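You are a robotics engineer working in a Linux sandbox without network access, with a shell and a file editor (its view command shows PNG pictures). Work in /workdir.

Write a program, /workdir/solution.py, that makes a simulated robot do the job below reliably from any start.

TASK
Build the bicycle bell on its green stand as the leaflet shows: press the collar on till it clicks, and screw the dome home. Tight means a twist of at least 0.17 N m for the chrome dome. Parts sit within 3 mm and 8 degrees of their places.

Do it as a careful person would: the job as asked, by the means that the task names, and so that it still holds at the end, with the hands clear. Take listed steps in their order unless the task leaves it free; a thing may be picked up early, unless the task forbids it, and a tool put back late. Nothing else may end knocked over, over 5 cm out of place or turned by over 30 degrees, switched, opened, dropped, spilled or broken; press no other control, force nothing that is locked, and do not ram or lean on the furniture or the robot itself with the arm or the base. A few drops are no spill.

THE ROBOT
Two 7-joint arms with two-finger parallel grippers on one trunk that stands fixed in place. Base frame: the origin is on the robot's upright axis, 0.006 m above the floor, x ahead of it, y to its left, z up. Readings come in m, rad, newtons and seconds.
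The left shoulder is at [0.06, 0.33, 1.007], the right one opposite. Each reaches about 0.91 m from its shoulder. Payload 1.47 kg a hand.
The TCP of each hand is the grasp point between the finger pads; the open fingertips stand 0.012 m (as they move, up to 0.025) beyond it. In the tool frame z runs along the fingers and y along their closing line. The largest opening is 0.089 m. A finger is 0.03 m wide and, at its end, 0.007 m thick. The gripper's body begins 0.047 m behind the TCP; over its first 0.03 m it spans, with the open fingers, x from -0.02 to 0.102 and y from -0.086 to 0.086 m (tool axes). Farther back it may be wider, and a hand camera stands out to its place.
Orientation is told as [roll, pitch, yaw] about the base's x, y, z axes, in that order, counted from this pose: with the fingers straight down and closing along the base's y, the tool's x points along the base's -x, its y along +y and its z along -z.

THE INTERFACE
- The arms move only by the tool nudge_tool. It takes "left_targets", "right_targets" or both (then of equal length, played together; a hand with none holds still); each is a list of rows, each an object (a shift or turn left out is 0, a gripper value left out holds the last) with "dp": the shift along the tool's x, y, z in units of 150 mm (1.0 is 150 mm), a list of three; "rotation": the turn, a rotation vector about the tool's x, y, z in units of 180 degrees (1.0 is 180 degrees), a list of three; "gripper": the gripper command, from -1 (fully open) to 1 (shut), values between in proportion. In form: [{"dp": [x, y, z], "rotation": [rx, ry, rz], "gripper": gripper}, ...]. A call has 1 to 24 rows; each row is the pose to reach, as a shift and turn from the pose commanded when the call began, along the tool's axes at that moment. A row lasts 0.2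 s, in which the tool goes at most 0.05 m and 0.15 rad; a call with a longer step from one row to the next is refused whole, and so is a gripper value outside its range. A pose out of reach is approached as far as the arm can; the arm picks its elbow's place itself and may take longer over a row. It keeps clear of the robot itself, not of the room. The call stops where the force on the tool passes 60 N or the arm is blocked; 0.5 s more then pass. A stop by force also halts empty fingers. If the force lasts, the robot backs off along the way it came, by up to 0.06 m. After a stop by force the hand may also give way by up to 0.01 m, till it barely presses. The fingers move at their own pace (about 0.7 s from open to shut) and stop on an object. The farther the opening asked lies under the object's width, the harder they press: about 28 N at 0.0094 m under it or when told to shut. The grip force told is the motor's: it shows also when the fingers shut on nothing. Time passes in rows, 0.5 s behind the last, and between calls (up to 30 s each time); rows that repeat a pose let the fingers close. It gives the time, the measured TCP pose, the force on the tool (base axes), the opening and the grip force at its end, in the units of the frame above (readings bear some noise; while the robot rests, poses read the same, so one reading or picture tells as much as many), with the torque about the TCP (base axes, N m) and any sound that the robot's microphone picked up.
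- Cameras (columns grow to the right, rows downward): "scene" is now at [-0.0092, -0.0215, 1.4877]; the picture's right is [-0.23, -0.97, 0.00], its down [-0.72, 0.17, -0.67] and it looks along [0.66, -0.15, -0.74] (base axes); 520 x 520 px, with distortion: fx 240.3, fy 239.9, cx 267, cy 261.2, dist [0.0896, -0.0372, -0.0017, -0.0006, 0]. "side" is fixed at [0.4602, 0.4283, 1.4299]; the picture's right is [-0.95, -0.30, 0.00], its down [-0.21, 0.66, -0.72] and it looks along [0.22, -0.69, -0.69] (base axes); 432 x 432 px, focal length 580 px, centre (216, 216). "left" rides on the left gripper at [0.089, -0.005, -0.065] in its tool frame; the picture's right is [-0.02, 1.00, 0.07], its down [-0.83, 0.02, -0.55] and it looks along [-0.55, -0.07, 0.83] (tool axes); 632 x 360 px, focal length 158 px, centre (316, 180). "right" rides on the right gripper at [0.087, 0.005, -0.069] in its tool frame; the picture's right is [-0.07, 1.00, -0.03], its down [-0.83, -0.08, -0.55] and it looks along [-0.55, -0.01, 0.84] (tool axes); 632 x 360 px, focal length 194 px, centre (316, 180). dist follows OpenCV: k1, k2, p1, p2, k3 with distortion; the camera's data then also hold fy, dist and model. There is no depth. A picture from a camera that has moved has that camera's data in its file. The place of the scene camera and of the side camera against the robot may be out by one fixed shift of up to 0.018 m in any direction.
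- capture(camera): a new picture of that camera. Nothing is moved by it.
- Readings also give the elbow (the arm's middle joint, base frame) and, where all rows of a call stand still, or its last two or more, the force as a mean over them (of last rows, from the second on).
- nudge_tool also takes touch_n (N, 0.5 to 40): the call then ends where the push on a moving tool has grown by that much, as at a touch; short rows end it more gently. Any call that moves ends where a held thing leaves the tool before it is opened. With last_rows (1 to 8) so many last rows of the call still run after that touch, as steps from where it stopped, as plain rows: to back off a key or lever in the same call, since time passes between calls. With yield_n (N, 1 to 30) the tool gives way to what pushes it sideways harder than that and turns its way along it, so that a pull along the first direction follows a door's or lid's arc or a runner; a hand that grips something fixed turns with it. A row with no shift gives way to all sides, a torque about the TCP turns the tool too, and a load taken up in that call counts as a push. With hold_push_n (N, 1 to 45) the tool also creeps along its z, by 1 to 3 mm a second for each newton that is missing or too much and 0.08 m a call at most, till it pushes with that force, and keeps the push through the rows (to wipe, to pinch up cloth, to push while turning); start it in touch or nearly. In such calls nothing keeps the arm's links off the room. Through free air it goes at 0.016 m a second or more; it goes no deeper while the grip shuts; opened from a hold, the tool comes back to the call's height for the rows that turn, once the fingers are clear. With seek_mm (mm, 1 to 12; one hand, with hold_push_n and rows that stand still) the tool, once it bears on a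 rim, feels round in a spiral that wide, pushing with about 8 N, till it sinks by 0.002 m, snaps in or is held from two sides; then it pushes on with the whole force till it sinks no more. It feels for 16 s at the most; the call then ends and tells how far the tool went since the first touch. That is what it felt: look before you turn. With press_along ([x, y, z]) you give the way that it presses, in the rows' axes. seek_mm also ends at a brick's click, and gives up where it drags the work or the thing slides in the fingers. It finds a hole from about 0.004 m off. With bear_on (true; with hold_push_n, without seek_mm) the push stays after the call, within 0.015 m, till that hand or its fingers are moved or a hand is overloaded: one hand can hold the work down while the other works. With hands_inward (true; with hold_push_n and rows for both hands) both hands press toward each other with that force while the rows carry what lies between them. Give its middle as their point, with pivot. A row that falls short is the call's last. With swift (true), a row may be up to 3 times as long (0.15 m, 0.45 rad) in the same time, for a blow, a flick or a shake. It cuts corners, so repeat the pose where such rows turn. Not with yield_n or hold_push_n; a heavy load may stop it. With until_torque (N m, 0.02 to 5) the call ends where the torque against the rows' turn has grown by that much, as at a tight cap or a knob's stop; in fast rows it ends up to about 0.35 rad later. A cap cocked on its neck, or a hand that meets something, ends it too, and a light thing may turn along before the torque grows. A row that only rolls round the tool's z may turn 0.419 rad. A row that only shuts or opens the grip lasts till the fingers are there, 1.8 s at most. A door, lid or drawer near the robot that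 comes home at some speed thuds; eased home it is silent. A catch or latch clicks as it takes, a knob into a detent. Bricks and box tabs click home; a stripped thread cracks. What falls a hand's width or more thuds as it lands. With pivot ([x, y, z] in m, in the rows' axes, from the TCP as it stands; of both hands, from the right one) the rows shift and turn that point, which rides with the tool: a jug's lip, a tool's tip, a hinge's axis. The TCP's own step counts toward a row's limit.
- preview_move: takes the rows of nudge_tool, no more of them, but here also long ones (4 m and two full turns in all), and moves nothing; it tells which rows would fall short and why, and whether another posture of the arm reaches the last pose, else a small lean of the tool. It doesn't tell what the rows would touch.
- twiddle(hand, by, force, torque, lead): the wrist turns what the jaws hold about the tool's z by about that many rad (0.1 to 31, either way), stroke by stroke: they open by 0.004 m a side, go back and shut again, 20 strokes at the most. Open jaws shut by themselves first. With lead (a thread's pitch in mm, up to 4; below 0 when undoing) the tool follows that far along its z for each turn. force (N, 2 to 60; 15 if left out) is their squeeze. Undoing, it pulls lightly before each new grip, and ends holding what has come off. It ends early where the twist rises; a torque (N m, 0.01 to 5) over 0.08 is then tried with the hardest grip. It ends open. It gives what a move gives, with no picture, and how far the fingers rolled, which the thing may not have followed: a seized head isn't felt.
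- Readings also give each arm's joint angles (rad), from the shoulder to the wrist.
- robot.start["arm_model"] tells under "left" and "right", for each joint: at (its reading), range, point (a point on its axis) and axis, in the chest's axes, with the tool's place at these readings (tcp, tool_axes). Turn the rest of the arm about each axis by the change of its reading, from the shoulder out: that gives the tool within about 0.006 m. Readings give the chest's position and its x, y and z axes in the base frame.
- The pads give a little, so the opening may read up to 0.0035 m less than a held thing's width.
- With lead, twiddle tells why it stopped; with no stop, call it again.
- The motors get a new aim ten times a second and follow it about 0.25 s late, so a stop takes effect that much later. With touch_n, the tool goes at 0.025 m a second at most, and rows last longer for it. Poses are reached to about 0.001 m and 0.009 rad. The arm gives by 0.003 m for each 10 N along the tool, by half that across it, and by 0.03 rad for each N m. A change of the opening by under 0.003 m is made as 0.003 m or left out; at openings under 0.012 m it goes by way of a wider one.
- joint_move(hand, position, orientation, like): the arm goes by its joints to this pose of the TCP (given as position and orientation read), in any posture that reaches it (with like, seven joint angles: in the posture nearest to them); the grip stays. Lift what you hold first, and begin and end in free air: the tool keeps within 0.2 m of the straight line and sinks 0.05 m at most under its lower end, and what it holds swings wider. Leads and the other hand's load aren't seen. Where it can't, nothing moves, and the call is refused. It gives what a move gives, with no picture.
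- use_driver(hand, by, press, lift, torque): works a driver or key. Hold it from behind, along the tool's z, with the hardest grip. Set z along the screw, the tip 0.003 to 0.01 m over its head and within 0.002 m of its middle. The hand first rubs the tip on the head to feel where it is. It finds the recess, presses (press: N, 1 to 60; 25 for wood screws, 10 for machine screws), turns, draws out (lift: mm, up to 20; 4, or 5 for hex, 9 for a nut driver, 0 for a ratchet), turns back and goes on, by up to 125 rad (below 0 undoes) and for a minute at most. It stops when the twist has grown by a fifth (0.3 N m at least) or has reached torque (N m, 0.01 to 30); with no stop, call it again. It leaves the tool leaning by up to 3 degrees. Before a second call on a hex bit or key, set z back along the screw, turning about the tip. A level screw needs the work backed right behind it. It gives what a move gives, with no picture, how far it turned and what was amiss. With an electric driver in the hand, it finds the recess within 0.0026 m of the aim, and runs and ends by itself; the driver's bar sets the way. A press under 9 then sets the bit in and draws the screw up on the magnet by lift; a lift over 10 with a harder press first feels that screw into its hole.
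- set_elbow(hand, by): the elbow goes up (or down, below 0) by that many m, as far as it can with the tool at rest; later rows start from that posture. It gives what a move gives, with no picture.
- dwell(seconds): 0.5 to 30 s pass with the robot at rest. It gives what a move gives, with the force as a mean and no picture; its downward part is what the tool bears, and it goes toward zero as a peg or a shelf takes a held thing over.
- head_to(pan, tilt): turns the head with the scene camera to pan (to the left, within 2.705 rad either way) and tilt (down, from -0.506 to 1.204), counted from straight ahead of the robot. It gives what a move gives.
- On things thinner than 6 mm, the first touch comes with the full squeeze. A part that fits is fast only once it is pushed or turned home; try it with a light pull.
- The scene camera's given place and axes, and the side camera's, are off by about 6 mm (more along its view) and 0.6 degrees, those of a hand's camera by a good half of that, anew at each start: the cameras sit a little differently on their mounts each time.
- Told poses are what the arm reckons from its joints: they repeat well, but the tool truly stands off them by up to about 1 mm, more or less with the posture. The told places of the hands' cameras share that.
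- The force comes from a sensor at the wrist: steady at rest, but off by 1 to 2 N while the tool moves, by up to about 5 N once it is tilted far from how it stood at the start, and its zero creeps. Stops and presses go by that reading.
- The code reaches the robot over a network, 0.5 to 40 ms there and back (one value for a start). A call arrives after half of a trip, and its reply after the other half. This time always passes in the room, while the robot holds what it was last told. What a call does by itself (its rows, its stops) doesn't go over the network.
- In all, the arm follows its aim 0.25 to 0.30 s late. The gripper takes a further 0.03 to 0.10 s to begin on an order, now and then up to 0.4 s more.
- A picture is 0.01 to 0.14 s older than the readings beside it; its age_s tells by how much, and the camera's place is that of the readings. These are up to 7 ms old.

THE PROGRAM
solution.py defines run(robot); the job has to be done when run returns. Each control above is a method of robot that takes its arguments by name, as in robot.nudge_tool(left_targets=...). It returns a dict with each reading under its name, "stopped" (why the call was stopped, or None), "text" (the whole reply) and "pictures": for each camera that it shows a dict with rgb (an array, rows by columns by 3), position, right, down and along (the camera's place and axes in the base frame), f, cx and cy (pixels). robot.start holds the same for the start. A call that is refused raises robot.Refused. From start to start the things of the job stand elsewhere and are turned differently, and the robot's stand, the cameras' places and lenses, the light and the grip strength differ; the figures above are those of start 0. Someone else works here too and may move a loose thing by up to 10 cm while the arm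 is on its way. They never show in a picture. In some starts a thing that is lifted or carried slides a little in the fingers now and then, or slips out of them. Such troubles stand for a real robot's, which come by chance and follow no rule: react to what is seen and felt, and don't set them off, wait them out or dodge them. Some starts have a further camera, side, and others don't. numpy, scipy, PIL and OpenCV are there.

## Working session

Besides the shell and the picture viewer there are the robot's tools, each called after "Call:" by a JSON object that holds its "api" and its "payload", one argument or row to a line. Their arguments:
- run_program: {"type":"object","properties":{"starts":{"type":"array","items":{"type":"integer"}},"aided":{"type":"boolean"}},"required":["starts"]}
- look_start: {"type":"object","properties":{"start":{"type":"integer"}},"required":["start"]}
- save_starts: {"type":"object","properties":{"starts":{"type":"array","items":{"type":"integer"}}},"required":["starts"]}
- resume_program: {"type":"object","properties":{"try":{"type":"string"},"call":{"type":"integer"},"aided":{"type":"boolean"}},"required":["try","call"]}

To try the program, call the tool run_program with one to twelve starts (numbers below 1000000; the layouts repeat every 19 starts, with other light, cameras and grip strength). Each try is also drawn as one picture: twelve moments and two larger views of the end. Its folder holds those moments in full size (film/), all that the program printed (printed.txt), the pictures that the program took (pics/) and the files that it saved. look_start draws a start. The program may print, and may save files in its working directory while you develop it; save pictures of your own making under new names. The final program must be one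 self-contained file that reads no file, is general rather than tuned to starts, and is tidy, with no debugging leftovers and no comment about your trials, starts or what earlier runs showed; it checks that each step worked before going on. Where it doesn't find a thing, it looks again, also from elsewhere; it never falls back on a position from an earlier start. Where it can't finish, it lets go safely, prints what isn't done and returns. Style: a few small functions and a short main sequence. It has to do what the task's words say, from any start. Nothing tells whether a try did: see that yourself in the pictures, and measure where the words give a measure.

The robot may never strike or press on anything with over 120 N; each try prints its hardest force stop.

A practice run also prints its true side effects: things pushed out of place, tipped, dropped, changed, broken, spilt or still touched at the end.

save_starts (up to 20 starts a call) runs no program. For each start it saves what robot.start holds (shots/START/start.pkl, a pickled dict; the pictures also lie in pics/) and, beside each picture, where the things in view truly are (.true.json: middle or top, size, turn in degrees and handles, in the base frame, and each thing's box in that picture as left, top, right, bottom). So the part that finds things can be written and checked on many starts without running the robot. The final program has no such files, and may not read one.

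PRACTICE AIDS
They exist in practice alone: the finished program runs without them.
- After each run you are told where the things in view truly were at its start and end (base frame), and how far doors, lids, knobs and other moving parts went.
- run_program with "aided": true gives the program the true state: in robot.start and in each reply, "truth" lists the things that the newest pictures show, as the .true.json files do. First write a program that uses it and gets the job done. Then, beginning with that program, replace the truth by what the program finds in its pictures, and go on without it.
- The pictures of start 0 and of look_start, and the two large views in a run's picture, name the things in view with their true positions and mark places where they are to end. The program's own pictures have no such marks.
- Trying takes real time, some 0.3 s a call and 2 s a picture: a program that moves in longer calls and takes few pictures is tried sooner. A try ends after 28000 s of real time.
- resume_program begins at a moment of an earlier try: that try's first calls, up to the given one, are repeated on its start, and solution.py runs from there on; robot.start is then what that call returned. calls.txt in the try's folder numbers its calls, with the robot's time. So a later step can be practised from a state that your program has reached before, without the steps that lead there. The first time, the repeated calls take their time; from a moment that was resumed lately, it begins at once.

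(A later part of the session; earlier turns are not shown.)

Call:
{"api": "run_program", "payload": {
  "starts": [76,77,78,79,80,81,82,83,84,85,86,87]
}}

```text
start 76: the program ran to its end; ended at 1275 s after 633 calls; force stops 0; side effects: none; picture: runs/038_start76/film.png
truly, at the start (base frame, m): thumb lever middle [0.591, -0.018, 0.758], turned 111.0 degrees; lever spring middle [0.734, -0.034, 0.758], turned -95.0 degrees; cog middle [0.654, -0.027, 0.758], turned 144.0 degrees; spinner middle [0.64, 0.067, 0.758], turned -164.0 degrees; striker ring middle [0.632, -0.208, 0.758], turned -77.0 degrees; collar middle [0.712, -0.215, 0.757], turned -95.0 degrees; chrome dome middle [0.56, -0.324, 0.755], turned -153.0 degrees; hub cone middle [0.7, 0.19, 0.756], turned -95.0 degrees; snap ring middle [0.697, 0.264, 0.755], turned -95.0 degrees; bell base middle [0.687, -0.121, 0.795], turned -95.0 degrees; driver middle [0.771, 0.193, 0.757], turned -95.0 degrees; hub sprocket middle [0.688, 0.354, 0.755], turned -95.0 degrees; bicycle bell board middle [0.683, -0.121, 0.747], turned -95.0 degrees
truly, at the end (base frame, m): thumb lever middle [0.666, -0.109, 0.825], turned -96.0 degrees; lever spring middle [0.669, -0.117, 0.82], turned -111.0 degrees; cog middle [0.687, -0.136, 0.819], turned 135.0 degrees; spinner middle [0.689, -0.122, 0.824], turned -96.0 degrees; striker ring middle [0.691, -0.104, 0.83], turned -124.0 degrees; collar middle [0.689, -0.122, 0.833], turned -97.0 degrees; chrome dome middle [0.689, -0.122, 0.833], turned -17.0 degrees; black lock nut middle [0.641, 0.195, 0.754], turned -95.0 degrees; lock washer middle [0.637, 0.25, 0.755], turned -95.0 degrees; hub cone middle [0.7, 0.19, 0.756],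 turned -95.0 degrees; snap ring middle [0.697, 0.264, 0.755], turned -95.0 degrees; hub sprocket middle [0.688, 0.354, 0.755], turned -95.0 degrees; driver middle [0.771, 0.193, 0.757], turned -95.0 degrees; ball cage middle [0.781, 0.272, 0.748], turned -95.0 degrees; ball ring middle [0.786, 0.356, 0.752], turned -95.0 degrees; axle stand middle [0.765, 0.458, 0.807], turned -95.0 degrees
The bell is built.

start 77: the program ran to its end; ended at 1358 s after 699 calls; force stops 0; side effects: none; picture: runs/038_start77/film.png
truly, at the start (base frame, m): thumb lever middle [0.603, 0.05, 0.755], turned -30.0 degrees; cog middle [0.664, 0.061, 0.764], turned 42.0 degrees; spinner middle [0.579, -0.052, 0.752], turned -103.0 degrees; chrome dome middle [0.675, -0.264, 0.76], turned 90.0 degrees; black lock nut middle [0.643, 0.298, 0.762], turned -93.0 degrees; lock washer middle [0.637, 0.351, 0.763], turned -93.0 degrees; hub cone middle [0.701, 0.294, 0.763], turned -93.0 degrees; snap ring middle [0.696, 0.366, 0.763], turned -93.0 degrees; bell base middle [0.697, -0.024, 0.798], turned -93.0 degrees; bicycle bell board middle [0.694, -0.024, 0.754], turned -93.0 degrees; driver middle [0.77, 0.3, 0.764], turned -93.0 degrees; hub sprocket middle [0.684, 0.453, 0.762], turned -93.0 degrees
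truly, at the end (base frame, m): thumb lever middle [0.678, -0.014, 0.826], turned -93.0 degrees; lever spring middle [0.682, -0.022, 0.821], turned 95.0 degrees; cog middle [0.699, -0.038, 0.82], turned 40.0 degrees; spinner middle [0.699, -0.025, 0.825], turned -91.0 degrees; striker ring middle [0.7, -0.009, 0.831], turned -159.0 degrees; chrome dome middle [0.699, -0.025, 0.834], turned -117.0 degrees; black lock nut middle [0.643, 0.298, 0.762], turned -93.0 degrees; lock washer middle [0.637, 0.351, 0.763], turned -93.0 degrees; hub cone middle [0.701, 0.294, 0.763], turned -93.0 degrees; snap ring middle [0.696, 0.366, 0.763], turned -93.0 degrees; hub sprocket middle [0.684, 0.453, 0.762], turned -93.0 degrees; driver middle [0.77, 0.3, 0.764], turned -93.0 degrees; ball cage middle [0.777, 0.377, 0.756], turned -93.0 degrees; ball ring middle [0.779, 0.459, 0.76], turned -93.0 degrees; axle stand middle [0.755, 0.557, 0.813], turned -93.0 degrees; hub gear board middle [0.727, 0.555, 0.755], turned -93.0 degrees
The bell is built.

start 78: the program ran to its end; ended at 352 s after 193 calls; force stops 0; side effects: none; picture: runs/038_start78/film.png
truly, at the start (base frame, m): thumb lever middle [0.611, 0.049, 0.759], turned -175.0 degrees; lever spring middle [0.682, -0.127, 0.77], turned 141.0 degrees; cog middle [0.613, -0.117, 0.77], turned -116.0 degrees; spinner middle [0.704, -0.037, 0.77], turned -151.0 degrees; striker ring middle [0.586, -0.273, 0.77], turned -84.0 degrees; striker ring middle [0.579, -0.319, 0.77], turned 96.0 degrees; collar middle [0.655, -0.283, 0.77], turned 82.0 degrees; chrome dome middle [0.687, -0.366, 0.771], turned -40.0 degrees; bell base middle [0.637, -0.201, 0.802], turned -98.0 degrees; bicycle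 bell board middle [0.634, -0.2, 0.761], turned -98.0 degrees; black lock nut middle [0.609, 0.119, 0.77], turned -96.0 degrees; lock washer middle [0.605, 0.174, 0.771], turned -96.0 degrees
truly, at the end (base frame, m): thumb lever middle [0.611, 0.049, 0.759], turned -175.0 degrees; lever spring middle [0.682, -0.127, 0.77], turned 141.0 degrees; cog middle [0.613, -0.117, 0.77], turned -116.0 degrees; spinner middle [0.704, -0.037, 0.77], turned -151.0 degrees; striker ring middle [0.586, -0.273, 0.77], turned -84.0 degrees; striker ring middle [0.579, -0.319, 0.77], turned 96.0 degrees; collar middle [0.655, -0.283, 0.77], turned 82.0 degrees; chrome dome middle [0.687, -0.366, 0.771], turned -40.0 degrees; black lock nut middle [0.609, 0.119, 0.77], turned -96.0 degrees; hub cone middle [0.669, 0.113, 0.771], turned -96.0 degrees; snap ring middle [0.666, 0.188, 0.771], turned -96.0 degrees; hub sprocket middle [0.658, 0.278, 0.77], turned -96.0 degrees; driver middle [0.74, 0.116, 0.772], turned -96.0 degrees; ball ring middle [0.757, 0.28, 0.768], turned -96.0 degrees; axle stand middle [0.736, 0.382, 0.823], turned -96.0 degrees; hub gear board middle [0.707, 0.381, 0.762], turned -96.0 degrees
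Trouble: the stand cannot be measured
Trouble: the stand cannot be measured
Trouble: the stand cannot be measured
Not done: lever, spring, cog, spinner, ring, ring, collar, dome

start 79: the program ran to its end; ended at 1857 s after 923 calls; force stops 0; side effects: none; picture: runs/038_start79/film.png
truly, at the start (base frame, m): thumb lever middle [0.7, 0.335, 0.759], turned -153.0 degrees; cog middle [0.619, 0.201, 0.759], turned -157.0 degrees; spinner middle [0.553, 0.142, 0.744], turned 111.0 degrees; striker ring middle [0.649, 0.032, 0.759], turned -93.0 degrees; striker ring middle [0.659, -0.017, 0.759], turned -60.0 degrees; collar middle [0.723, 0.047, 0.759], turned -78.0 degrees; chrome dome middle [0.625, -0.098, 0.757], turned -120.0 degrees; planet gear middle [0.469, 0.757, 0.757], turned -78.0 degrees; hub sprocket middle [0.537, 0.58, 0.757], turned -78.0 degrees; carrier plate middle [0.525, 0.788, 0.76], turned -78.0 degrees; hub gear board middle [0.553, 0.692, 0.749], turned -78.0 degrees; axle stand middle [0.58, 0.701, 0.809], turned -78.0 degrees; lock washer middle [0.518, 0.467, 0.758], turned -78.0 degrees
truly, at the end (base frame, m): thumb lever middle [0.65, 0.132, 0.822], turned -81.0 degrees; cog middle [0.676, 0.112, 0.816], turned -175.0 degrees; spinner middle [0.673, 0.125, 0.822], turned -81.0 degrees; striker ring middle [0.67, 0.143, 0.827], turned -96.0 degrees; striker ring middle [0.676, 0.109, 0.827], turned -92.0 degrees; collar middle [0.673, 0.125, 0.83], turned -81.0 degrees; chrome dome middle [0.673, 0.125, 0.83], turned -50.0 degrees; black lock nut middle [0.538, 0.416, 0.757], turned -78.0 degrees; lock washer middle [0.518, 0.467, 0.758], turned -78.0 degrees; hub cone middle [0.596, 0.428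, 0.758], turned -78.0 degrees; snap ring middle [0.572, 0.497, 0.758], turned -78.0 degrees; hub sprocket middle [0.537, 0.58, 0.757], turned -78.0 degrees; driver middle [0.663, 0.451, 0.759], turned -78.0 degrees; ball cage middle [0.649, 0.53, 0.759], turned -78.0 degrees; ball ring middle [0.629, 0.611, 0.755], turned -78.0 degrees; axle stand middle [0.58, 0.701, 0.809], turned -78.0 degrees
Trouble: the lever slipped out of the fingers
Trouble: the lever slipped out of the fingers
Trouble: no way is free for the left hand
Trouble: the dome bears too soon
The bell is built.

start 80: the program ran to its end; ended at 1311 s after 637 calls; force stops 0; side effects: none; picture: runs/038_start80/film.png
truly, at the start (base frame, m): thumb lever middle [0.7, 0.312, 0.759], turned 133.0 degrees; lever spring middle [0.73, 0.189, 0.759], turned 99.0 degrees; cog middle [0.651, 0.171, 0.759], turned 166.0 degrees; spinner middle [0.636, 0.074, 0.759], turned 175.0 degrees; striker ring middle [0.687, -0.009, 0.759], turned 112.0 degrees; striker ring middle [0.699, -0.061, 0.759], turned -68.0 degrees; collar middle [0.766, 0.009, 0.758], turned -77.0 degrees; chrome dome middle [0.69, -0.134, 0.76], turned 172.0 degrees; black lock nut middle [0.571, 0.385, 0.754], turned -77.0 degrees; bell base middle [0.712, 0.091, 0.796], turned -77.0 degrees; lock washer middle [0.55, 0.434, 0.755], turned -77.0 degrees; bicycle bell board middle [0.709, 0.09, 0.748], turned -77.0 degrees; hub cone middle [0.627, 0.398, 0.756], turned -77.0 degrees; snap ring middle [0.602, 0.465, 0.755], turned -77.0 degrees
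truly, at the end (base frame, m): thumb lever middle [0.687, 0.095, 0.826], turned -78.0 degrees; lever spring middle [0.693, 0.089, 0.821], turned 173.0 degrees; cog middle [0.716, 0.076, 0.82], turned 162.0 degrees; spinner middle [0.713, 0.091, 0.825], turned 102.0 degrees; striker ring middle [0.717, 0.073, 0.832], turned 111.0 degrees; striker ring middle [0.709, 0.108, 0.832], turned -70.0 degrees; collar middle [0.713, 0.091, 0.834], turned -52.0 degrees; chrome dome middle [0.713, 0.091, 0.834], turned -86.0 degrees; black lock nut middle [0.571, 0.385, 0.754], turned -77.0 degrees; lock washer middle [0.55, 0.434, 0.755], turned -77.0 degrees; hub cone middle [0.627, 0.398, 0.756], turned -77.0 degrees; snap ring middle [0.602, 0.465, 0.755], turned -77.0 degrees; hub sprocket middle [0.566, 0.546, 0.755], turned -77.0 degrees; driver middle [0.692, 0.422, 0.757], turned -77.0 degrees; ball cage middle [0.677, 0.499, 0.749], turned -77.0 degrees; ball ring middle [0.656, 0.578, 0.752], turned -77.0 degrees
The bell is built.

start 81: the program ran to its end; ended at 1275 s after 634 calls; force stops 0; side effects: none; picture: runs/038_start81/film.png
truly, at the start (base frame, m): thumb lever middle [0.702, 0.069, 0.767], turned -14.0 degrees; lever spring middle [0.705, -0.089, 0.772], turned 179.0 degrees; cog middle [0.63, -0.074, 0.772], turned 148.0 degrees; spinner middle [0.737, 0.021, 0.773], turned 38.0 degrees; striker ring middle [0.591, -0.244, 0.772], turned -89.0 degrees; striker ring middle [0.58, -0.295, 0.772], turned 84.0 degrees; chrome dome middle [0.618, -0.388, 0.773], turned -42.0 degrees; black lock nut middle [0.635, 0.142, 0.771], turned -101.0 degrees; lock washer middle [0.636, 0.199, 0.772], turned -101.0 degrees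; hub cone middle [0.695, 0.13, 0.772], turned -101.0 degrees; snap ring middle [0.7, 0.207, 0.771], turned -101.0 degrees; bell base middle [0.652, -0.168, 0.808], turned -101.0 degrees; bicycle bell board middle [0.648, -0.167, 0.762], turned -101.0 degrees; hub sprocket middle [0.701, 0.301, 0.771], turned -101.0 degrees; driver middle [0.769, 0.125, 0.773], turned -101.0 degrees; ball cage middle [0.788, 0.207, 0.772], turned -101.0 degrees
truly, at the end (base frame, m): thumb lever middle [0.632, -0.155, 0.837], turned -102.0 degrees; lever spring middle [0.635, -0.163, 0.832], turned -173.0 degrees; cog middle [0.649, -0.183, 0.831], turned 137.0 degrees; spinner middle [0.652, -0.169, 0.836], turned 78.0 degrees; striker ring middle [0.655, -0.152, 0.842], turned -121.0 degrees; striker ring middle [0.648, -0.186, 0.842], turned 69.0 degrees; collar middle [0.652, -0.169, 0.844], turned -103.0 degrees; chrome dome middle [0.652, -0.169, 0.845], turned -54.0 degrees; lock washer middle [0.636, 0.199, 0.772], turned -101.0 degrees; black lock nut middle [0.635, 0.142, 0.771], turned -101.0 degrees; hub cone middle [0.695, 0.13, 0.772], turned -101.0 degrees; snap ring middle [0.7, 0.207, 0.771], turned -101.0 degrees; hub sprocket middle [0.701, 0.301, 0.771], turned -101.0 degrees; driver middle [0.769, 0.125, 0.773], turned -101.0 degrees; ball cage middle [0.788, 0.207, 0.772], turned -101.0 degrees; ball ring middle [0.802, 0.293, 0.768], turned -101.0 degrees
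The bell is built.

start 82: the program ran to its end; ended at 1636 s after 798 calls; force stops 0; side effects: none; picture: runs/038_start82/film.png
truly, at the start (base frame, m): thumb lever middle [0.597, -0.025, 0.745], turned -30.0 degrees; lever spring middle [0.693, 0.116, 0.754], turned -168.0 degrees; cog middle [0.624, 0.099, 0.754], turned -112.0 degrees; spinner middle [0.75, 0.079, 0.754], turned -101.0 degrees; striker ring middle [0.658, -0.059, 0.754], turned 115.0 degrees; chrome dome middle [0.788, -0.123, 0.755], turned 61.0 degrees; black lock nut middle [0.537, 0.322, 0.754], turned -77.0 degrees; lock washer middle [0.515, 0.375, 0.755], turned -77.0 degrees; hub cone middle [0.598, 0.336, 0.755], turned -77.0 degrees; bell base middle [0.678, 0.029, 0.786], turned -76.0 degrees; snap ring middle [0.571, 0.408, 0.755], turned -77.0 degrees; bicycle bell board middle [0.675, 0.028, 0.744], turned -76.0 degrees; driver middle [0.667, 0.362, 0.756], turned -77.0 degrees; hub sprocket middle [0.533, 0.495, 0.754], turned -77.0 degrees; ball cage middle [0.652, 0.444, 0.756], turned -77.0 degrees
truly, at the end (base frame, m): thumb lever middle [0.651, 0.038, 0.813], turned -85.0 degrees; lever spring middle [0.656, 0.031, 0.809], turned 74.0 degrees; cog middle [0.674, 0.018, 0.808], turned -118.0 degrees; spinner middle [0.673, 0.031, 0.813], turned -85.0 degrees; chrome dome middle [0.673, 0.031, 0.821], turned 151.0 degrees; black lock nut middle [0.537, 0.322, 0.754], turned -77.0 degrees; lock washer middle [0.515, 0.375, 0.755], turned -77.0 degrees; hub cone middle [0.598, 0.336, 0.755], turned -77.0 degrees; snap ring middle [0.571, 0.408, 0.755], turned -77.0 degrees; hub sprocket middle [0.533, 0.495, 0.754], turned -77.0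 degrees; driver middle [0.667, 0.362, 0.756], turned -77.0 degrees; ball cage middle [0.652, 0.444, 0.756], turned -77.0 degrees; ball ring middle [0.629, 0.529, 0.751], turned -77.0 degrees; axle stand middle [0.575, 0.623, 0.809], turned -77.0 degrees; hub gear board middle [0.546, 0.612, 0.746], turned -77.0 degrees; bell base middle [0.672, 0.031, 0.786], turned -86.0 degrees
Trouble: the spring slipped out of the fingers
The bell is built.

start 83: the program ran to its end; ended at 1443 s after 711 calls; force stops 0; side effects: none; picture: runs/038_start83/film.png
truly, at the start (base frame, m): thumb lever middle [0.784, -0.075, 0.764], turned -145.0 degrees; cog middle [0.683, -0.138, 0.764], turned -1.0 degrees; spinner middle [0.706, -0.099, 0.764], turned -132.0 degrees; striker ring middle [0.65, -0.294, 0.764], turned -114.0 degrees; striker ring middle [0.642, -0.341, 0.764], turned 91.0 degrees; collar middle [0.695, -0.297, 0.758], turned -35.0 degrees; chrome dome middle [0.717, -0.488, 0.753], turned -21.0 degrees; black lock nut middle [0.687, 0.087, 0.763], turned -100.0 degrees; hub cone middle [0.745, 0.076, 0.764], turned -100.0 degrees; snap ring middle [0.749, 0.15, 0.764], turned -100.0 degrees; hub sprocket middle [0.747, 0.239, 0.763], turned -100.0 degrees
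truly, at the end (base frame, m): thumb lever middle [0.688, -0.214, 0.822], turned -99.0 degrees; cog middle [0.705, -0.239, 0.817], turned -19.0 degrees; spinner middle [0.707, -0.226, 0.822], turned -100.0 degrees; striker ring middle [0.71, -0.211, 0.827], turned -66.0 degrees; striker ring middle [0.704, -0.243, 0.827], turned -140.0 degrees; collar middle [0.707, -0.226, 0.829], turned -27.0 degrees; chrome dome middle [0.707, -0.226, 0.83], turned 93.0 degrees; black lock nut middle [0.687, 0.087, 0.763], turned -100.0 degrees; hub cone middle [0.745, 0.076, 0.764], turned -100.0 degrees; snap ring middle [0.749, 0.15, 0.764], turned -100.0 degrees; hub sprocket middle [0.747, 0.239, 0.763], turned -100.0 degrees; driver middle [0.816, 0.073, 0.765], turned -100.0 degrees; ball cage middle [0.832, 0.151, 0.764], turned -100.0 degrees; ball ring middle [0.844, 0.233, 0.761], turned -100.0 degrees; axle stand middle [0.832, 0.335, 0.815], turned -100.0 degrees; hub gear board middle [0.803, 0.337, 0.755], turned -100.0 degrees
Trouble: the jaws closed to 0 mm on a part of 4 mm
The bell is built.

start 84: the program ran to its end; ended at 1303 s after 638 calls; force stops 0; side effects: none; picture: runs/038_start84/film.png
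truly, at the start (base frame, m): thumb lever middle [0.555, 0.147, 0.761], turned -133.0 degrees; lever spring middle [0.66, 0.217, 0.76], turned -75.0 degrees; cog middle [0.584, 0.197, 0.76], turned -98.0 degrees; spinner middle [0.635, 0.252, 0.76], turned 67.0 degrees; striker ring middle [0.624, 0.023, 0.76], turned -82.0 degrees; striker ring middle [0.637, -0.027, 0.76], turned 120.0 degrees; collar middle [0.7, 0.043, 0.76], turned -75.0 degrees; chrome dome middle [0.71, -0.134, 0.749], turned -88.0 degrees; black lock nut middle [0.495, 0.398, 0.757], turned -75.0 degrees; lock washer middle [0.471, 0.449, 0.758], turned -75.0 degrees; hub cone middle [0.553, 0.413, 0.759], turned -75.0 degrees; snap ring middle [0.524, 0.483, 0.758], turned -75.0 degrees; bell base middle [0.645, 0.121, 0.796], turned -75.0 degrees; driver middle [0.62, 0.441, 0.76], turned -75.0 degrees; bicycle bell board middle [0.642, 0.12, 0.75], turned -75.0 degrees; hub sprocket middle [0.485, 0.566, 0.758], turned -75.0 degrees
truly, at the end (base frame, m): thumb lever middle [0.623, 0.127, 0.825], turned -74.0 degrees; lever spring middle [0.629, 0.121, 0.821], turned -151.0 degrees; cog middle [0.652, 0.11, 0.82], turned -103.0 degrees; spinner middle [0.648, 0.123, 0.825], turned 104.0 degrees; striker ring middle [0.644, 0.14, 0.831], turned -51.0 degrees; striker ring middle [0.652, 0.106, 0.831], turned 165.0 degrees; collar middle [0.648, 0.123, 0.834], turned -34.0 degrees; chrome dome middle [0.648, 0.123, 0.834], turned -67.0 degrees; hub cone middle [0.553, 0.413, 0.759], turned -75.0 degrees; snap ring middle [0.524, 0.483, 0.758], turned -75.0 degrees; hub sprocket middle [0.485, 0.566, 0.758], turned -75.0 degrees; driver middle [0.62, 0.441, 0.76], turned -75.0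 degrees; ball cage middle [0.602, 0.521, 0.758], turned -75.0 degrees; ball ring middle [0.578, 0.603, 0.755], turned -75.0 degrees; axle stand middle [0.522, 0.692, 0.811], turned -75.0 degrees; hub gear board middle [0.495, 0.681, 0.75], turned -75.0 degrees
The bell is built.

start 85: the program ran to its end; ended at 1496 s after 747 calls; force stops 0; side effects: none; picture: runs/038_start85/film.png
truly, at the start (base frame, m): thumb lever middle [0.701, 0.059, 0.771], turned -27.0 degrees; lever spring middle [0.643, 0.285, 0.765], turned -166.0 degrees; cog middle [0.581, 0.251, 0.771], turned 88.0 degrees; spinner middle [0.512, 0.331, 0.771], turned -119.0 degrees; striker ring middle [0.617, 0.087, 0.771], turned -92.0 degrees; striker ring middle [0.629, 0.04, 0.771], turned -63.0 degrees; collar middle [0.701, 0.095, 0.765], turned -164.0 degrees; chrome dome middle [0.685, -0.045, 0.768], turned -63.0 degrees; bell base middle [0.638, 0.179, 0.805], turned -76.0 degrees; bicycle bell board middle [0.635, 0.178, 0.761], turned -76.0 degrees; black lock nut middle [0.492, 0.469, 0.769], turned -76.0 degrees; lock washer middle [0.469, 0.519, 0.77], turned -76.0 degrees; hub cone middle [0.548, 0.483, 0.77], turned -76.0 degrees
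truly, at the end (base frame, m): thumb lever middle [0.616, 0.183, 0.832], turned -77.0 degrees; lever spring middle [0.621, 0.177, 0.828], turned -135.0 degrees; cog middle [0.642, 0.166, 0.827], turned 80.0 degrees; spinner middle [0.639, 0.179, 0.832], turned -76.0 degrees; striker ring middle [0.635, 0.195, 0.838], turned -93.0 degrees; striker ring middle [0.643, 0.163, 0.838], turned -62.0 degrees; collar middle [0.64, 0.179, 0.84], turned 161.0 degrees; chrome dome middle [0.64, 0.179, 0.84], turned 24.0 degrees; hub cone middle [0.548, 0.483, 0.77], turned -76.0 degrees; snap ring middle [0.521, 0.552, 0.77], turned -76.0 degrees; hub sprocket middle [0.483, 0.633, 0.769], turned -76.0 degrees; driver middle [0.614, 0.51, 0.771], turned -76.0 degrees; ball cage middle [0.597, 0.588, 0.763], turned -76.0 degrees; ball ring middle [0.574, 0.668, 0.767], turned -76.0 degrees; axle stand middle [0.52, 0.756, 0.822], turned -76.0 degrees; hub gear board middle [0.494, 0.745, 0.761], turned -76.0 degrees
Trouble: the spinner slipped out of the fingers
The bell is built.

start 86: the program ran to its end; ended at 1250 s after 642 calls; force stops 0; side effects: none; picture: runs/038_start86/film.png
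truly, at the start (base frame, m): thumb lever middle [0.511, -0.299, 0.766], turned -88.0 degrees; lever spring middle [0.696, -0.096, 0.766], turned -93.0 degrees; cog middle [0.617, -0.076, 0.766], turned 33.0 degrees; spinner middle [0.527, -0.205, 0.766], turned -51.0 degrees; striker ring middle [0.567, -0.252, 0.766], turned -111.0 degrees; striker ring middle [0.554, -0.304, 0.766], turned -114.0 degrees; collar middle [0.645, -0.271, 0.765], turned -104.0 degrees; chrome dome middle [0.6, -0.401, 0.767], turned -31.0 degrees; bell base middle [0.635, -0.175, 0.803], turned -104.0 degrees; hub cone middle [0.694, 0.121, 0.764], turned -104.0 degrees; bicycle bell board middle [0.631, -0.174, 0.755], turned -104.0 degrees; snap ring middle [0.703, 0.198, 0.764], turned -104.0 degrees; driver middle [0.767, 0.113, 0.765], turned -104.0 degrees
truly, at the end (base frame, m): thumb lever middle [0.617, -0.161, 0.833], turned -104.0 degrees; lever spring middle [0.619, -0.169, 0.828], turned -151.0 degrees; cog middle [0.634, -0.191, 0.827], turned 29.0 degrees; spinner middle [0.637, -0.177, 0.833], turned -104.0 degrees; striker ring middle [0.642, -0.159, 0.839], turned -155.0 degrees; striker ring middle [0.633, -0.194, 0.839], turned -113.0 degrees; collar middle [0.638, -0.177, 0.841], turned -105.0 degrees; chrome dome middle [0.638, -0.177, 0.842], turned -120.0 degrees; lock washer middle [0.639, 0.193, 0.764], turned -104.0 degrees; black lock nut middle [0.635, 0.136, 0.763], turned -104.0 degrees; hub cone middle [0.694, 0.121, 0.764], turned -104.0 degrees; snap ring middle [0.703, 0.198, 0.764], turned -104.0 degrees; hub sprocket middle [0.708, 0.291, 0.763], turned -104.0 degrees; driver middle [0.767, 0.113, 0.765], turned -104.0 degrees; ball cage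 middle [0.79, 0.193, 0.765], turned -104.0 degrees; ball ring middle [0.809, 0.278, 0.761], turned -104.0 degrees
Trouble: the jaws closed to 0 mm on a part of 14 mm
The bell is built.

start 87: the program ran to its end; ended at 1401 s after 706 calls; force stops 0; side effects: none; picture: runs/038_start87/film.png
truly, at the start (base frame, m): thumb lever middle [0.647, 0.007, 0.766], turned 45.0 degrees; lever spring middle [0.746, -0.077, 0.765], turned -98.0 degrees; cog middle [0.669, -0.066, 0.765], turned 43.0 degrees; spinner middle [0.658, 0.111, 0.748], turned -161.0 degrees; striker ring middle [0.639, -0.238, 0.765], turned 102.0 degrees; striker ring middle [0.631, -0.289, 0.765], turned 98.0 degrees; collar middle [0.715, -0.249, 0.765], turned -98.0 degrees; chrome dome middle [0.712, -0.429, 0.754], turned -19.0 degrees; bell base middle [0.696, -0.158, 0.801], turned -98.0 degrees; bicycle bell board middle [0.692, -0.157, 0.755], turned -98.0 degrees; leaflet middle [0.906, -0.189, 0.882], turned -98.0 degrees
truly, at the end (base frame, m): thumb lever middle [0.675, -0.147, 0.829], turned -95.0 degrees; lever spring middle [0.679, -0.156, 0.825], turned -111.0 degrees; cog middle [0.695, -0.173, 0.824], turned 49.0 degrees; spinner middle [0.696, -0.16, 0.829], turned -98.0 degrees; striker ring middle [0.698, -0.143, 0.835], turned 101.0 degrees; striker ring middle [0.693, -0.178, 0.835], turned 68.0 degrees; collar middle [0.697, -0.16, 0.837], turned -97.0 degrees; chrome dome middle [0.697, -0.16, 0.838], turned -139.0 degrees; lock washer middle [0.665, 0.214, 0.764], turned -98.0 degrees; black lock nut middle [0.666, 0.159, 0.763], turned -98.0 degrees; hub cone middle [0.725, 0.15, 0.764], turned -98.0 degrees; snap ring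 middle [0.727, 0.225, 0.764], turned -98.0 degrees; hub sprocket middle [0.722, 0.316, 0.763], turned -98.0 degrees; driver middle [0.797, 0.149, 0.765], turned -98.0 degrees; ball cage middle [0.812, 0.229, 0.757], turned -98.0 degrees; ball ring middle [0.821, 0.313, 0.76], turned -98.0 degrees
Trouble: the spinner slipped out of the fingers
The bell is built.
```

```bash
cd /workdir && ls && cat mk.sh fin.sh lg.sh && grep -n "def measure_kit" -A70 src/f_find.py
```

```text
dev_wrap.py
dv.py
dv_geom.py
e1.py
e2.py
e3.py
ed.py
fin.sh
fk.py
lg.sh
lib.py
m1.pkl
m1.py
m1b.pkl
m2.py
m3.py
mk.sh
mot.py
old
pics
reg.sh
rs.sh
runs
s_.py
shots
show.py
sl.py
solution.py
src
st.py
start0
t1.py
t10.py
t11.py
t12.py
t13.py
t14.py
t15.py
t16.py
t17.py
t18.py
t19.py
t2.py
t20.py
t21.py
t22.py
t23.py
t24.py
t25.py
t26.py
t27.py
t28.py
t29.py
t3.py
t30.py
t31.py
t32.py
t4.py
t5.py
t6.py
t7.py
t8.py
t9.py
tab.py
tr.py
tt.py
ut.py
v
x1.py
x2.py
x3.py
x6.py
x7.py
#!/bin/bash
# mk.sh [extra.py] : dev build
cd /workdir; cat src/[a-y]_*.py $1 dev_wrap.py > solution.py; python3 -c "import ast;ast.parse(open('solution.py').read())"
#!/bin/bash
cd /workdir; cat src/[a-y]_*.py | grep -v '#dev' > solution.py
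python3 - <<'P'
import ast,re,builtins
s=open('solution.py').read();t=ast.parse(s)
for i,l in enumerate(s.split('\n'),1):
    if len(l)>120: print('long',i,len(l),l.strip()[:70])
loads={n.id for n in ast.walk(t) if isinstance(n,ast.Name) and isinstance(n.ctx,ast.Load)}|{n.attr for n in ast.walk(t) if isinstance(n,ast.Attribute) and isinstance(n.ctx,ast.Load)}
defs={n.name for n in ast.walk(t) if isinstance(n,(ast.FunctionDef,ast.ClassDef))}|{n.id for n in ast.walk(t) if isinstance(n,ast.Name) and isinstance(n.ctx,ast.Store)}|{n.attr for n in ast.walk(t) if isinstance(n,ast.Attribute) and isinstance(n.ctx,ast.Store)}|{n.arg for n in ast.walk(t) if isinstance(n,ast.arg)}|{(a.asname or a.name) for n in ast.walk(t) if isinstance(n,(ast.Import,ast.ImportFrom)) for a in n.names}
print('unused',defs-loads)
print('undefined',{n.id for n in ast.walk(t) if isinstance(n,ast.Name)}-defs-set(dir(builtins)))
for f in ast.walk(t):
    if isinstance(f,ast.FunctionDef):
        L={n.id for n in ast.walk(f) if isinstance(n,ast.Name) and isinstance(n.ctx,ast.Load)}
        S={n.id for n in ast.walk(f) if isinstance(n,ast.Name) and isinstance(n.ctx,ast.Store)}|{a.arg for a in f.args.args}
        if S-L-{'_'}: print(f.name,S-L-{'_'})
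print(len(s.split('\n')),'lines')
P
#!/bin/bash
# lg.sh RUN START [from to]
awk -v a=${3:-0} -v b=${4:-99999} '{n=$1; sub("#","",n); if (n+0>=a && n+0<=b || n+0==0) print}' /workdir/runs/$(printf %03d $1)_start$2/full.txt | sed -E "s/ +/ /g; s/\[ /[/g; s/hand would fall short': 'row [0-9, ]*//; s/\(1 is at the shoulder\)//; s/; another posture.*//; s/stopped in row ([0-9]+) \((left|right) hand\)/row \1/; s/the force on the tool changed by as much as was asked; the/touch/" | cut -c1-${W:-210}
70:def measure_kit(bench):
71-    """Looks at the stand from all round, which also tells how the cameras sit on the hands."""
72-    bench.park()
73-    (pose, size, errors), overview = find_stand(bench)
74-    bench.set_kit(pose, size)
75-    for hand in bench.hands:
76-        hand.glide(hand.home)
77-    sights = [(hand, bench.viewpoint(hand, apply(pose, (0, 0, RIM + 10)), distance, roll, pitch))
78-              for hand in bench.hands
79-              for roll, distance, pitch in ((-2.3, 190, 0), (-1.5, 110, -20), (-0.7, 190, 20), (0, 115, 0),
80-                                            (0.7, 190, -20), (1.5, 130, 15), (2.3, 115, -10))]
81-    views = [view for hand, sight in sights for view in bench.look_from(hand, sight)]
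82-    agreement, pose, size, _ = fit_kit(bench.hands, views or overview, pose, size, errors, (8, 6, 5, 4, 3, 2, 2, 2))
83-    say('kit', agreement, at(pose), at(pose) - at(bench.pose), size, len(views), _)  #dev
84-    if agreement < 0.55 or len(views) < 9:
85-        raise Trouble("the stand cannot be measured")
86-    bench.set_kit(pose, size)
87-    learn_backdrops(bench, overview + views)
88-
89-
90-def learn_backdrops(bench, views):
91-    """Notes how the board, the table, the bell's steel floor and the stand's foot look to each camera."""
92-    def usual_tint(hand, area):
93-        points, screens = apply(bench.pose, bench.size * area + 0.2 * UP), [(bench.stand, bench.pose)]
94-        tints = np.ma.vstack([view.tints_at(points, screens) for view in views if view.hand is hand])
95-        return np.median(tints.data[tints[..., 0].filled(GLARE) < GLARE], axis=0)
96-
97-    areas = [plane((-200, 200, 12), (-90, 80, 12), 0), plane((245, 420, 8), (-100, 90, 8), -BOARD_THICKNESS),
98-             plane((-16, 16, 2), (-16, 16, 2), FLOOR), plane((-42, 43, 4), (-32, 33, 4), FOOT)]
99-    for hand in bench.hands:
100-        hand.backdrops = [usual_tint(hand, area) for area in areas]
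101-        hand.bell = apply(bench.pose, bench.size * circle(36, FLOOR))
102-
103-
104-# ---------------------------------------------------------------- finding the parts
105-
106-def likeness(view, name):
107-    """For each pixel, the chance that it shows such a part."""
108-    def density(mean, spread):
109-        return np.exp(-0.5 * (((view.tints - mean) / spread) ** 2).sum(2)) / np.prod(spread)
110-
111-    if name not in view.likeness:
112-        board, table, steel, green = view.hand.backdrops
113-        grey = board + (0, 0.8, 0.8) * (steel - board)
114-        parts = {other: density(grey + mean, spread) for other, (mean, spread) in LOOKS.items()
115-                 if {name, other} != {"cog", "dome"}}
116-        bell = cv2.fillConvexPoly(np.zeros(view.rgb.shape[:2]), view.pixels(view.hand.bell).astype(np.int32), 1)
117-        backdrop = sum(weight * density(mean - (0.15, 0, 0), (0.35, 0.035, 0.045))
118-                       for mean, weight in ((board, 1), (table, 1), (steel, bell * (name != "dome"))))
119-        backdrop += density(green, (0.4, 0.07, 0.06))
120-        view.likeness[name] = blur(parts[name] / (0.8 * parts[name] + 0.2 * sum(parts.values()) + backdrop + 0.3), 0.8)
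121-    return view.likeness[name]
122-
123-
124-def colour_cover(views, part, poses):
125-    """For each pose, how far the pictures have the part's colour where it would be."""
126-    points = part.flesh @ poses[:, :3, :3].transpose(0, 2, 1) + poses[:, None, :3, 3]
127-    return np.mean([sample(likeness(view, part.name), view.pixels(points)).mean(1) for view in views], axis=0)
128-
129-
130-def likely_spots(bench, views, part):
131-    """The places on the bench that look most like the part."""
132-    points = bench.ground.points + 6 * UP
133-    seen = [view.shows(points.reshape(-1, 3), bench.things(part)[1:]).reshape(points.shape[:2]) for view in views]
134-    chances = [sample(likeness(view, part.name), view.pixels(points)) for view in views]
135-    chance = np.sum(np.multiply(seen, chances), axis=0) / (np.sum(seen, axis=0) + 0.5)
136-    if norm(part.middle() - apply(bench.pose, RIM * UP)) > 80:
137-        chance[points[..., 2] > at(bench.pose)[2] + 10] *= 0.15
138-    width = {"dome": 7, "lever": 3, "spinner": 3}.get(part.name, 1.7)
139-    x, y, _ = np.moveaxis(apply(inv(bench.board_pose), points), 2, 0)
140-    scores = (blur(chance, width) - blur(chance, 3 * width)) * (x > bench.next_edge - 8) * (y > -130) * (y < 112)
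```

```bash
cd /workdir && ls runs | tail -14 && cat runs/*start78*/printed.txt && ls runs/*start78*/ runs/*start78*/pics
```

```text
037_start74
037_start75
038_start76
038_start77
038_start78
038_start79
038_start80
038_start81
038_start82
038_start83
038_start84
038_start85
038_start86
038_start87
Trouble: the stand cannot be measured
Trouble: the stand cannot be measured
Trouble: the stand cannot be measured
Not done: lever, spring, cog, spinner, ring, ring, collar, dome
runs/038_start78/:
calls.txt
film
film.png
pics
printed.txt
solution.py

runs/038_start78/pics:
000_left.json
000_left.png
000_right.json
000_right.png
000_scene.json
000_scene.png
000_side.json
000_side.png
007_left.json
007_left.png
010_left.json
010_left.png
016_right.json
016_right.png
019_right.json
019_right.png
029_left.json
029_left.png
033_left.json
033_left.png
037_left.json
037_left.png
040_left.json
040_left.png
044_left.json
044_left.png
048_left.json
048_left.png
051_left.json
051_left.png
057_right.json
057_right.png
060_right.json
060_right.png
064_right.json
064_right.png
067_right.json
067_right.png
071_right.json
071_right.png
075_right.json
075_right.png
078_right.json
078_right.png
085_left.json
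085_left.png
088_left.json
088_left.png
093_right.json
093_right.png
097_right.json
097_right.png
106_left.json
106_left.png
109_left.json
109_left.png
113_left.json
113_left.png
116_left.json
116_left.png
119_left.json
119_left.png
123_left.json
123_left.png
126_left.json
126_left.png
131_right.json
131_right.png
134_right.json
134_right.png
137_right.json
137_right.png
141_right.json
141_right.png
144_right.json
144_right.png
147_right.json
147_right.png
151_right.json
151_right.png
157_left.json
157_left.png
160_left.json
160_left.png
165_right.json
165_right.png
168_right.json
168_right.png
176_left.json
176_left.png
180_left.json
180_left.png
183_left.json
183_left.png
186_left.json
186_left.png
189_left.json
189_left.png
193_left.json
193_left.png
196_left.json
196_left.png
200_right.json
200_right.png
204_right.json
204_right.png
207_right.json
207_right.png
210_right.json
210_right.png
213_right.json
213_right.png
217_right.json
217_right.png
220_right.json
220_right.png
```

```bash
cd /workdir && sed -n 1,69p src/f_find.py; cat dev_wrap.py; cat lib.py; tail -60 src/h_build.py
```

```text
# ---------------------------------------------------------------- finding the stand

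def blur(image, sigma):
    return cv2.GaussianBlur(np.asarray(image, np.float32), (0, 0), sigma)


def peaks(scores, count, apart):
    """The indices of the highest peaks."""
    tops = np.argwhere(scores == maximum_filter(scores, apart))
    return sorted(map(tuple, tops), key=lambda top: -scores[top])[:count]


def green_patches(views):
    """The places in the work space where the pictures agree on a green patch of the stand's size."""
    points = np.array([plane((400, 900, 8), (-500, 500, 8), z) for z in range(700, 840, 10)])
    green = -np.ma.stack([view.tints_at(points)[..., 1] for view in views]).clip(-0.2, 0.05).mean(0).filled(0)
    scores = np.array([blur(layer, 3) - 1.5 * blur(layer, 8) for layer in green])
    return [points[top] for top in peaks(scores, 6, (9, 11, 11))]


def fit_kit(hands, views, pose, size, errors, reaches):
    """Fits the stand's pose, the kit's size and the errors of the hands. Gives the agreement and these."""
    stand, board = stand_shape(size), board_shape(size)
    layers = [(view, *layer) for view in views for layer in ((stand, ()), (board, [(stand, pose)]))]
    pads = [(view, pad_shape(view.opening), None) for view in views[::2]]

    def changed(change):
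        return pose @ shift(*change[:3]) @ turn(z=change[3] * DEG), size * (1 + change[4]), errors + change[5:]

    def place(change):
        new_pose, new_size, new_errors = changed(change)
        for hand, error in zip(hands, np.split(new_errors, 2)):
            hand.set_errors(error[:6], error[6:])
        grown = new_pose @ np.diag([new_size / size] * 3 + [1])
        return [grown] * len(layers) + [view.tool @ DOWN for view, _, _ in pads]

    change = fit(layers + pads, place, [10, 10, 10, 8, 0.05] + [3, 3, 5, 0.3, 0.3, 0.3, 0.3, 0.3, 0.3] * 2, reaches)
    shares = [view.agreement(shape, pose, screens) for (view, shape, screens), pose in zip(layers, place(change))]
    return np.mean(shares), *changed(change)


def spot_stand(hands, views):
    """The stand's pose, the kit's size and the errors of the hands, roughly; None if it is not in the pictures."""
    for point in green_patches(views):
        facing = np.arctan2(point[1], point[0]) - np.pi / 2
        poses = [shift(*point + z * UP) @ turn(z=facing + skew * DEG) for z in (-8, 12) for skew in (-10, 0, 10)]
        fits = [fit_kit(hands, views, pose, 1.0, np.zeros(18), (10, 8, 8, 6, 5, 4, 3, 2)) for pose in poses]
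        agreement, *best = max(fits, key=lambda found: found[0])
        if agreement > 0.45:
            return best
    return None


def find_stand(bench):
    """Looks over the table from on high, from new places until the stand shows."""
    for ahead, inward in ((80, (30, 230)), (20, (0, 130)), (-40, (60, 200))):
        views = []
        for hand, side in zip(bench.hands, (1, -1)):
            for way in inward:
                hand.glide(shift(*at(hand.home) + (ahead, -side * way, 0)) @ turn(y=-35 * DEG) @ turn(z=np.pi) @ DOWN)
                views.append(hand.look())
            hand.glide(hand.home)
        if found := spot_stand(bench.hands, views):
            return fit_kit(bench.hands, views, *found, (2,))[1:], views
    raise Trouble("the green stand is not to be seen")




# ---- development wrapper
import pickle, traceback, sys
np.set_printoptions(precision=2, suppress=True, linewidth=200)
LOG = []
DEV = {"calls": 0, "truth": {}, "bench": None}
class Spy:
    def __init__(s, robot):
        s._r = robot; s.start = robot.start; s.Refused = robot.Refused; s.note(robot.start)
    def note(s, r):
        if r.get("truth"):
            names = {t["name"] for t in r["truth"]}
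            for n in names:
                new = [t for t in r["truth"] if t["name"] == n]
                if len(new) >= len(DEV["truth"].get(n, [])): DEV["truth"][n] = new
        DEV["last"] = r
    def __getattr__(s, name):
        def call(**kw):
            DEV["calls"] += 1
            r = getattr(s._r, name)(**kw); s.note(r)
            extra = {k: v for k, v in r.items() if k not in s.start and k not in ("truth", "pictures", "text", "stopped") and "mean" not in k and "joints allow" not in k and "stopped in" not in k and "so far" not in k and "still pressing" not in k}
            if name != "capture" and "every row" not in r["text"] and (extra or r.get("stopped")): print("   #%d" % DEV["calls"], name, (r.get("stopped") or "")[:90], str(extra)[:400], [np.round(r.get(k + "_joint angles", []), 1) for k in ("left", "right") if k + "_targets" in kw and "short" in str(extra) + str(r.get("stopped"))] or "")
            return r
        return call
def say(*a): print("#%d" % DEV["calls"], *[round(float(x), 2) if isinstance(x, (float, np.floating)) else x for x in a])
NAMES={'lever':'thumb lever','spring':'lever spring','cog':'cog','spinner':'spinner','ring':'striker ring','collar':'collar','dome':'chrome dome'}
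def check(part, pose=None):
    pose = part.pose if pose is None else pose
    if pose is None: return "none"
    s = "%s lean %.0f" % (apply(inv(DEV["bench"].board_pose), at(pose)).round(1), lean(pose) / DEG)
    T = DEV["truth"].get(NAMES[part.name]); m = apply(pose, part.shape.middle)
    if not T: return s
    t = min(T, key=lambda t: norm(1000 * np.array(t["centre"]) - m))
    return s + " | true d %s tilt %s" % ((1000 * np.array(t["centre"]) - m).round(1), t["tilt"])
_look = Hand.look
def look(self):
    v = _look(self); b = DEV["bench"]; r = DEV["last"]
    pic = dict(r["pictures"][self.side]); pic["rgb"] = cv2.imencode(".png", pic["rgb"])[1]
    v.n = len(LOG)
    LOG.append(dict(call=DEV["calls"], tag="/".join(f.name for f in traceback.extract_stack()[-6:-1]), side=self.side, pic=pic, w=self.opening, truth=r.get("truth"),
                    stand=b.pose, board=b.board_pose, size=b.size, parts=[None if p.lost else p.pose for p in b.parts], fitted=[p.fitted for p in b.parts], edge=b.next_edge, joints=self.reply[self.side + "_joint angles"], load=b.parts.index(self.load) if self.load else None, grip=self.grip,
                    told_mount=self.told_mount, errors=[(h.mount_error, h.arm_error) for h in b.hands]))
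    return v
Hand.look = look
_init = Bench.__init__
def init(self, robot): DEV["bench"] = self; _init(self, robot)
Bench.__init__ = init
_run = run
def run(robot):
    import io; out = sys.stdout; sys.stdout = buf = io.StringIO()
    try: _run(Spy(robot))
    except Exception: traceback.print_exc(file=sys.stdout)
    finally:
        sys.stdout = out; text = buf.getvalue(); open("full.txt", "w").write(text)
        print("\n".join(l[:200] for l in text.splitlines() if any(w in l for w in ("Trouble", "Error", "Not done", "built")))[-500:])
        b = DEV["bench"]
        pickle.dump(dict(views=LOG, start=dict(b.robot.start), truth=DEV["truth"], errors=[(h.mount_error, h.arm_error) for h in b.hands], stand=b.pose, board=b.board_pose, size=b.size), open("log.pkl", "wb"))
import glob as _g
for _f in sorted(_g.glob('/workdir/src/[a-y]_*.py')): exec(compile(open(_f).read(),_f,'exec'))
def say(*a): print(*[round(float(x), 2) if isinstance(x, (float, np.floating)) else x for x in a])
def check(*p): return ''
from ut import load,grid,label
import pickle,time
np.set_printoptions(precision=2,suppress=True,linewidth=170)
class FakeRobot:
    def __init__(s,n): s.start=pickle.load(open(f'/workdir/shots/{n}/start.pkl','rb')) if isinstance(n,int) else n
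def draw(v,items,P,half,n=450,gamma=.75,screens=()):
    eye=at(v.camera);z=unit(P-eye);x=unit(np.cross(z,UP if abs(z[2])<.97 else v.camera[:3,1]));y=np.cross(z,x);g=np.linspace(-half,half,n)
    im=cv2.remap(v.rgb,v.pixels(P+g[None,:,None]*x+g[:,None,None]*y).astype(np.float32),None,cv2.INTER_CUBIC)
    im=(255*(im/255.)**gamma).astype(np.uint8)
    for (shape,T),col in zip(items,itertools.cycle([(0,255,0),(255,255,0),(0,255,255),(255,0,255)])):
        pts,_,_=v.outline(shape,T,screens);d=apply(T,pts)-eye;d=d*(norm(P-eye)/(d@z))[:,None]
        for a,b in (np.stack([d@x,d@y],1)/half+1)/2*(n-1):
            if 0<a<n and 0<b<n: cv2.circle(im,(int(a*16),int(b*16)),12,col,-1,cv2.LINE_AA,4)
    return im
def old_views(n,start=0):
    R=FakeRobot(start);H={s:Hand(R,s) for s in('left','right')};V=[]
    for r in load(n):
        h=H[r['side']];h.opening=r['w']*1000;v=View(r['pic'],h);v.tag=r['tag'];v.truth=r['truth'];V.append(v)
    return H,V
def views(n,start=None):
    d=sorted(_g.glob(f'/workdir/runs/{int(n):03d}_start{"*" if start is None else start}'))[0];L=pickle.load(open(d+'/log.pkl','rb'))
    b=Bench(FakeRobot(L['start']));b.set_kit(L['stand'],L['size']);b.board_pose=L['board']
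    for h,e in zip(b.hands,L['errors']): h.mount_error,h.arm_error=e
    V=[]
    for i,r in enumerate(L['views']):
        h=b.hands[r['side']=='right'];h.opening=r['w'];h.told_mount=r['told_mount'];p=dict(r['pic']);p['rgb']=cv2.imdecode(p['rgb'],1);v=View(p,h);v.r=r;v.tag=r['tag'];v.n=i;V.append(v)
    b.L=L
    return b,V
def beliefs(b,v):
    r=v.r;it=[(b.stand,r['stand'])]
    it+=[(p.shape,v.tool@r['grip'] if i==r['load'] else T) for i,(p,T) in enumerate(zip(b.parts,r['parts'])) if T is not None]
    return it
def sub(f,a,b):
    s=open(f).read(); assert a in s,(f,a); open(f,'w').write(s.replace(a,b))
def starts(n): return sorted(int(d.split('start')[1]) for d in _g.glob(f'/workdir/runs/{int(n):03d}_*'))
NAMES={'lever':'thumb lever','spring':'lever spring','cog':'cog','spinner':'spinner','ring':'striker ring','collar':'collar','dome':'chrome dome'}
def truth_of(b,part):
    return min(b.L['truth'][NAMES[part.name]],key=lambda t:t['centre'][2]-.01*t['centre'][1])
def true_pose(b,part):
    t=truth_of(b,part);R=turn(z=(t['yaw']+(35.8 if part.name=='lever' else 0))*DEG)
    return shift(*1000*np.array(t['centre'])-apply(R,part.shape.middle))@R
def state(run,s,call):
    b,V=views(run,s);v=[v for v in V if v.r['call']>=call][0];r=v.r
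    b.pose,b.board_pose=r['stand'],r['board']
    for p,T,f in zip(b.parts,r['parts'],r['fitted']): p.lost=T is None;p.pose=np.eye(4) if T is None else T;p.fitted=f
    b.set_next_edge(r['edge'])
    for h in b.hands: h.can_follow=lambda *a:True;h.pose=h.home
    b.park=lambda **k:None
    return b,V
        if plan.fits:
            review(bench, part, [plan.hand])
    if part.loose and bench.on_pin(part):
        {"collar": press_collar, "dome": screw_dome}[part.name](bench, part)
    if part.lost:
        raise Trouble(f"the {part.name} is not on its pin")
    part.fitted = bench.seated(part) and not part.loose


def next_part(bench):
    """The part whose turn it is, unless another one has fallen into the bell."""
    return min((part for part in bench.parts if not part.fitted), key=lambda part: not bench.astray(part), default=None)


def unfold_arms(bench):
    for hand in bench.hands:
        hand.unfold()


def clear_hands(bench):
    """Lets go safely, backs off and takes both hands home."""
    for hand in bench.hands:
        hand.rest()
        if not hand.load and hand.opening > 1 and hand.reply[hand.side + "_gripper_force"] > 5:
            hand.set_jaws(hand.opening + RELEASE)
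        if bench.room(hand, hand.pose) < CLEAR:
            hand.play(hand.line(hand.pose, above(hand.pose, 30), 4), touch_n=10)
        if hand.load:
            put_away(bench, hand)
    for hand in bench.hands:
        if not attempt(Bench.travel, bench, hand, hand.home) and at(hand.pose)[2] < at(hand.home)[2] - 100:
            hand.glide(hand.raised(hand.pose, at(hand.home)[2] - 80))
        hand.unfold()


def attempt(step, bench, *arguments):
    """Runs a step, and tells whether it went without trouble."""
    try:
        step(bench, *arguments)
    except (Trouble, bench.robot.Refused) as trouble:
        print("Trouble:", trouble)
        return False
    return True


def build(bench):
    while (part := next_part(bench)) and part.goes < 16:
        part.goes += 1
        if not attempt(fit_part, bench, part) or any(hand.wound_up() for hand in bench.hands):
            any(attempt(clear_hands, bench) for _ in range(3))


def run(robot):
    bench = Bench(robot)
    attempt(unfold_arms, bench)
    if any(attempt(measure_kit, bench) for _ in range(3)):
        build(bench)
    any(attempt(clear_hands, bench) for _ in range(3))
    missing = [part.name for part in bench.parts if not part.fitted]
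    print("Not done: " + ", ".join(missing) if missing else "The bell is built.")
```

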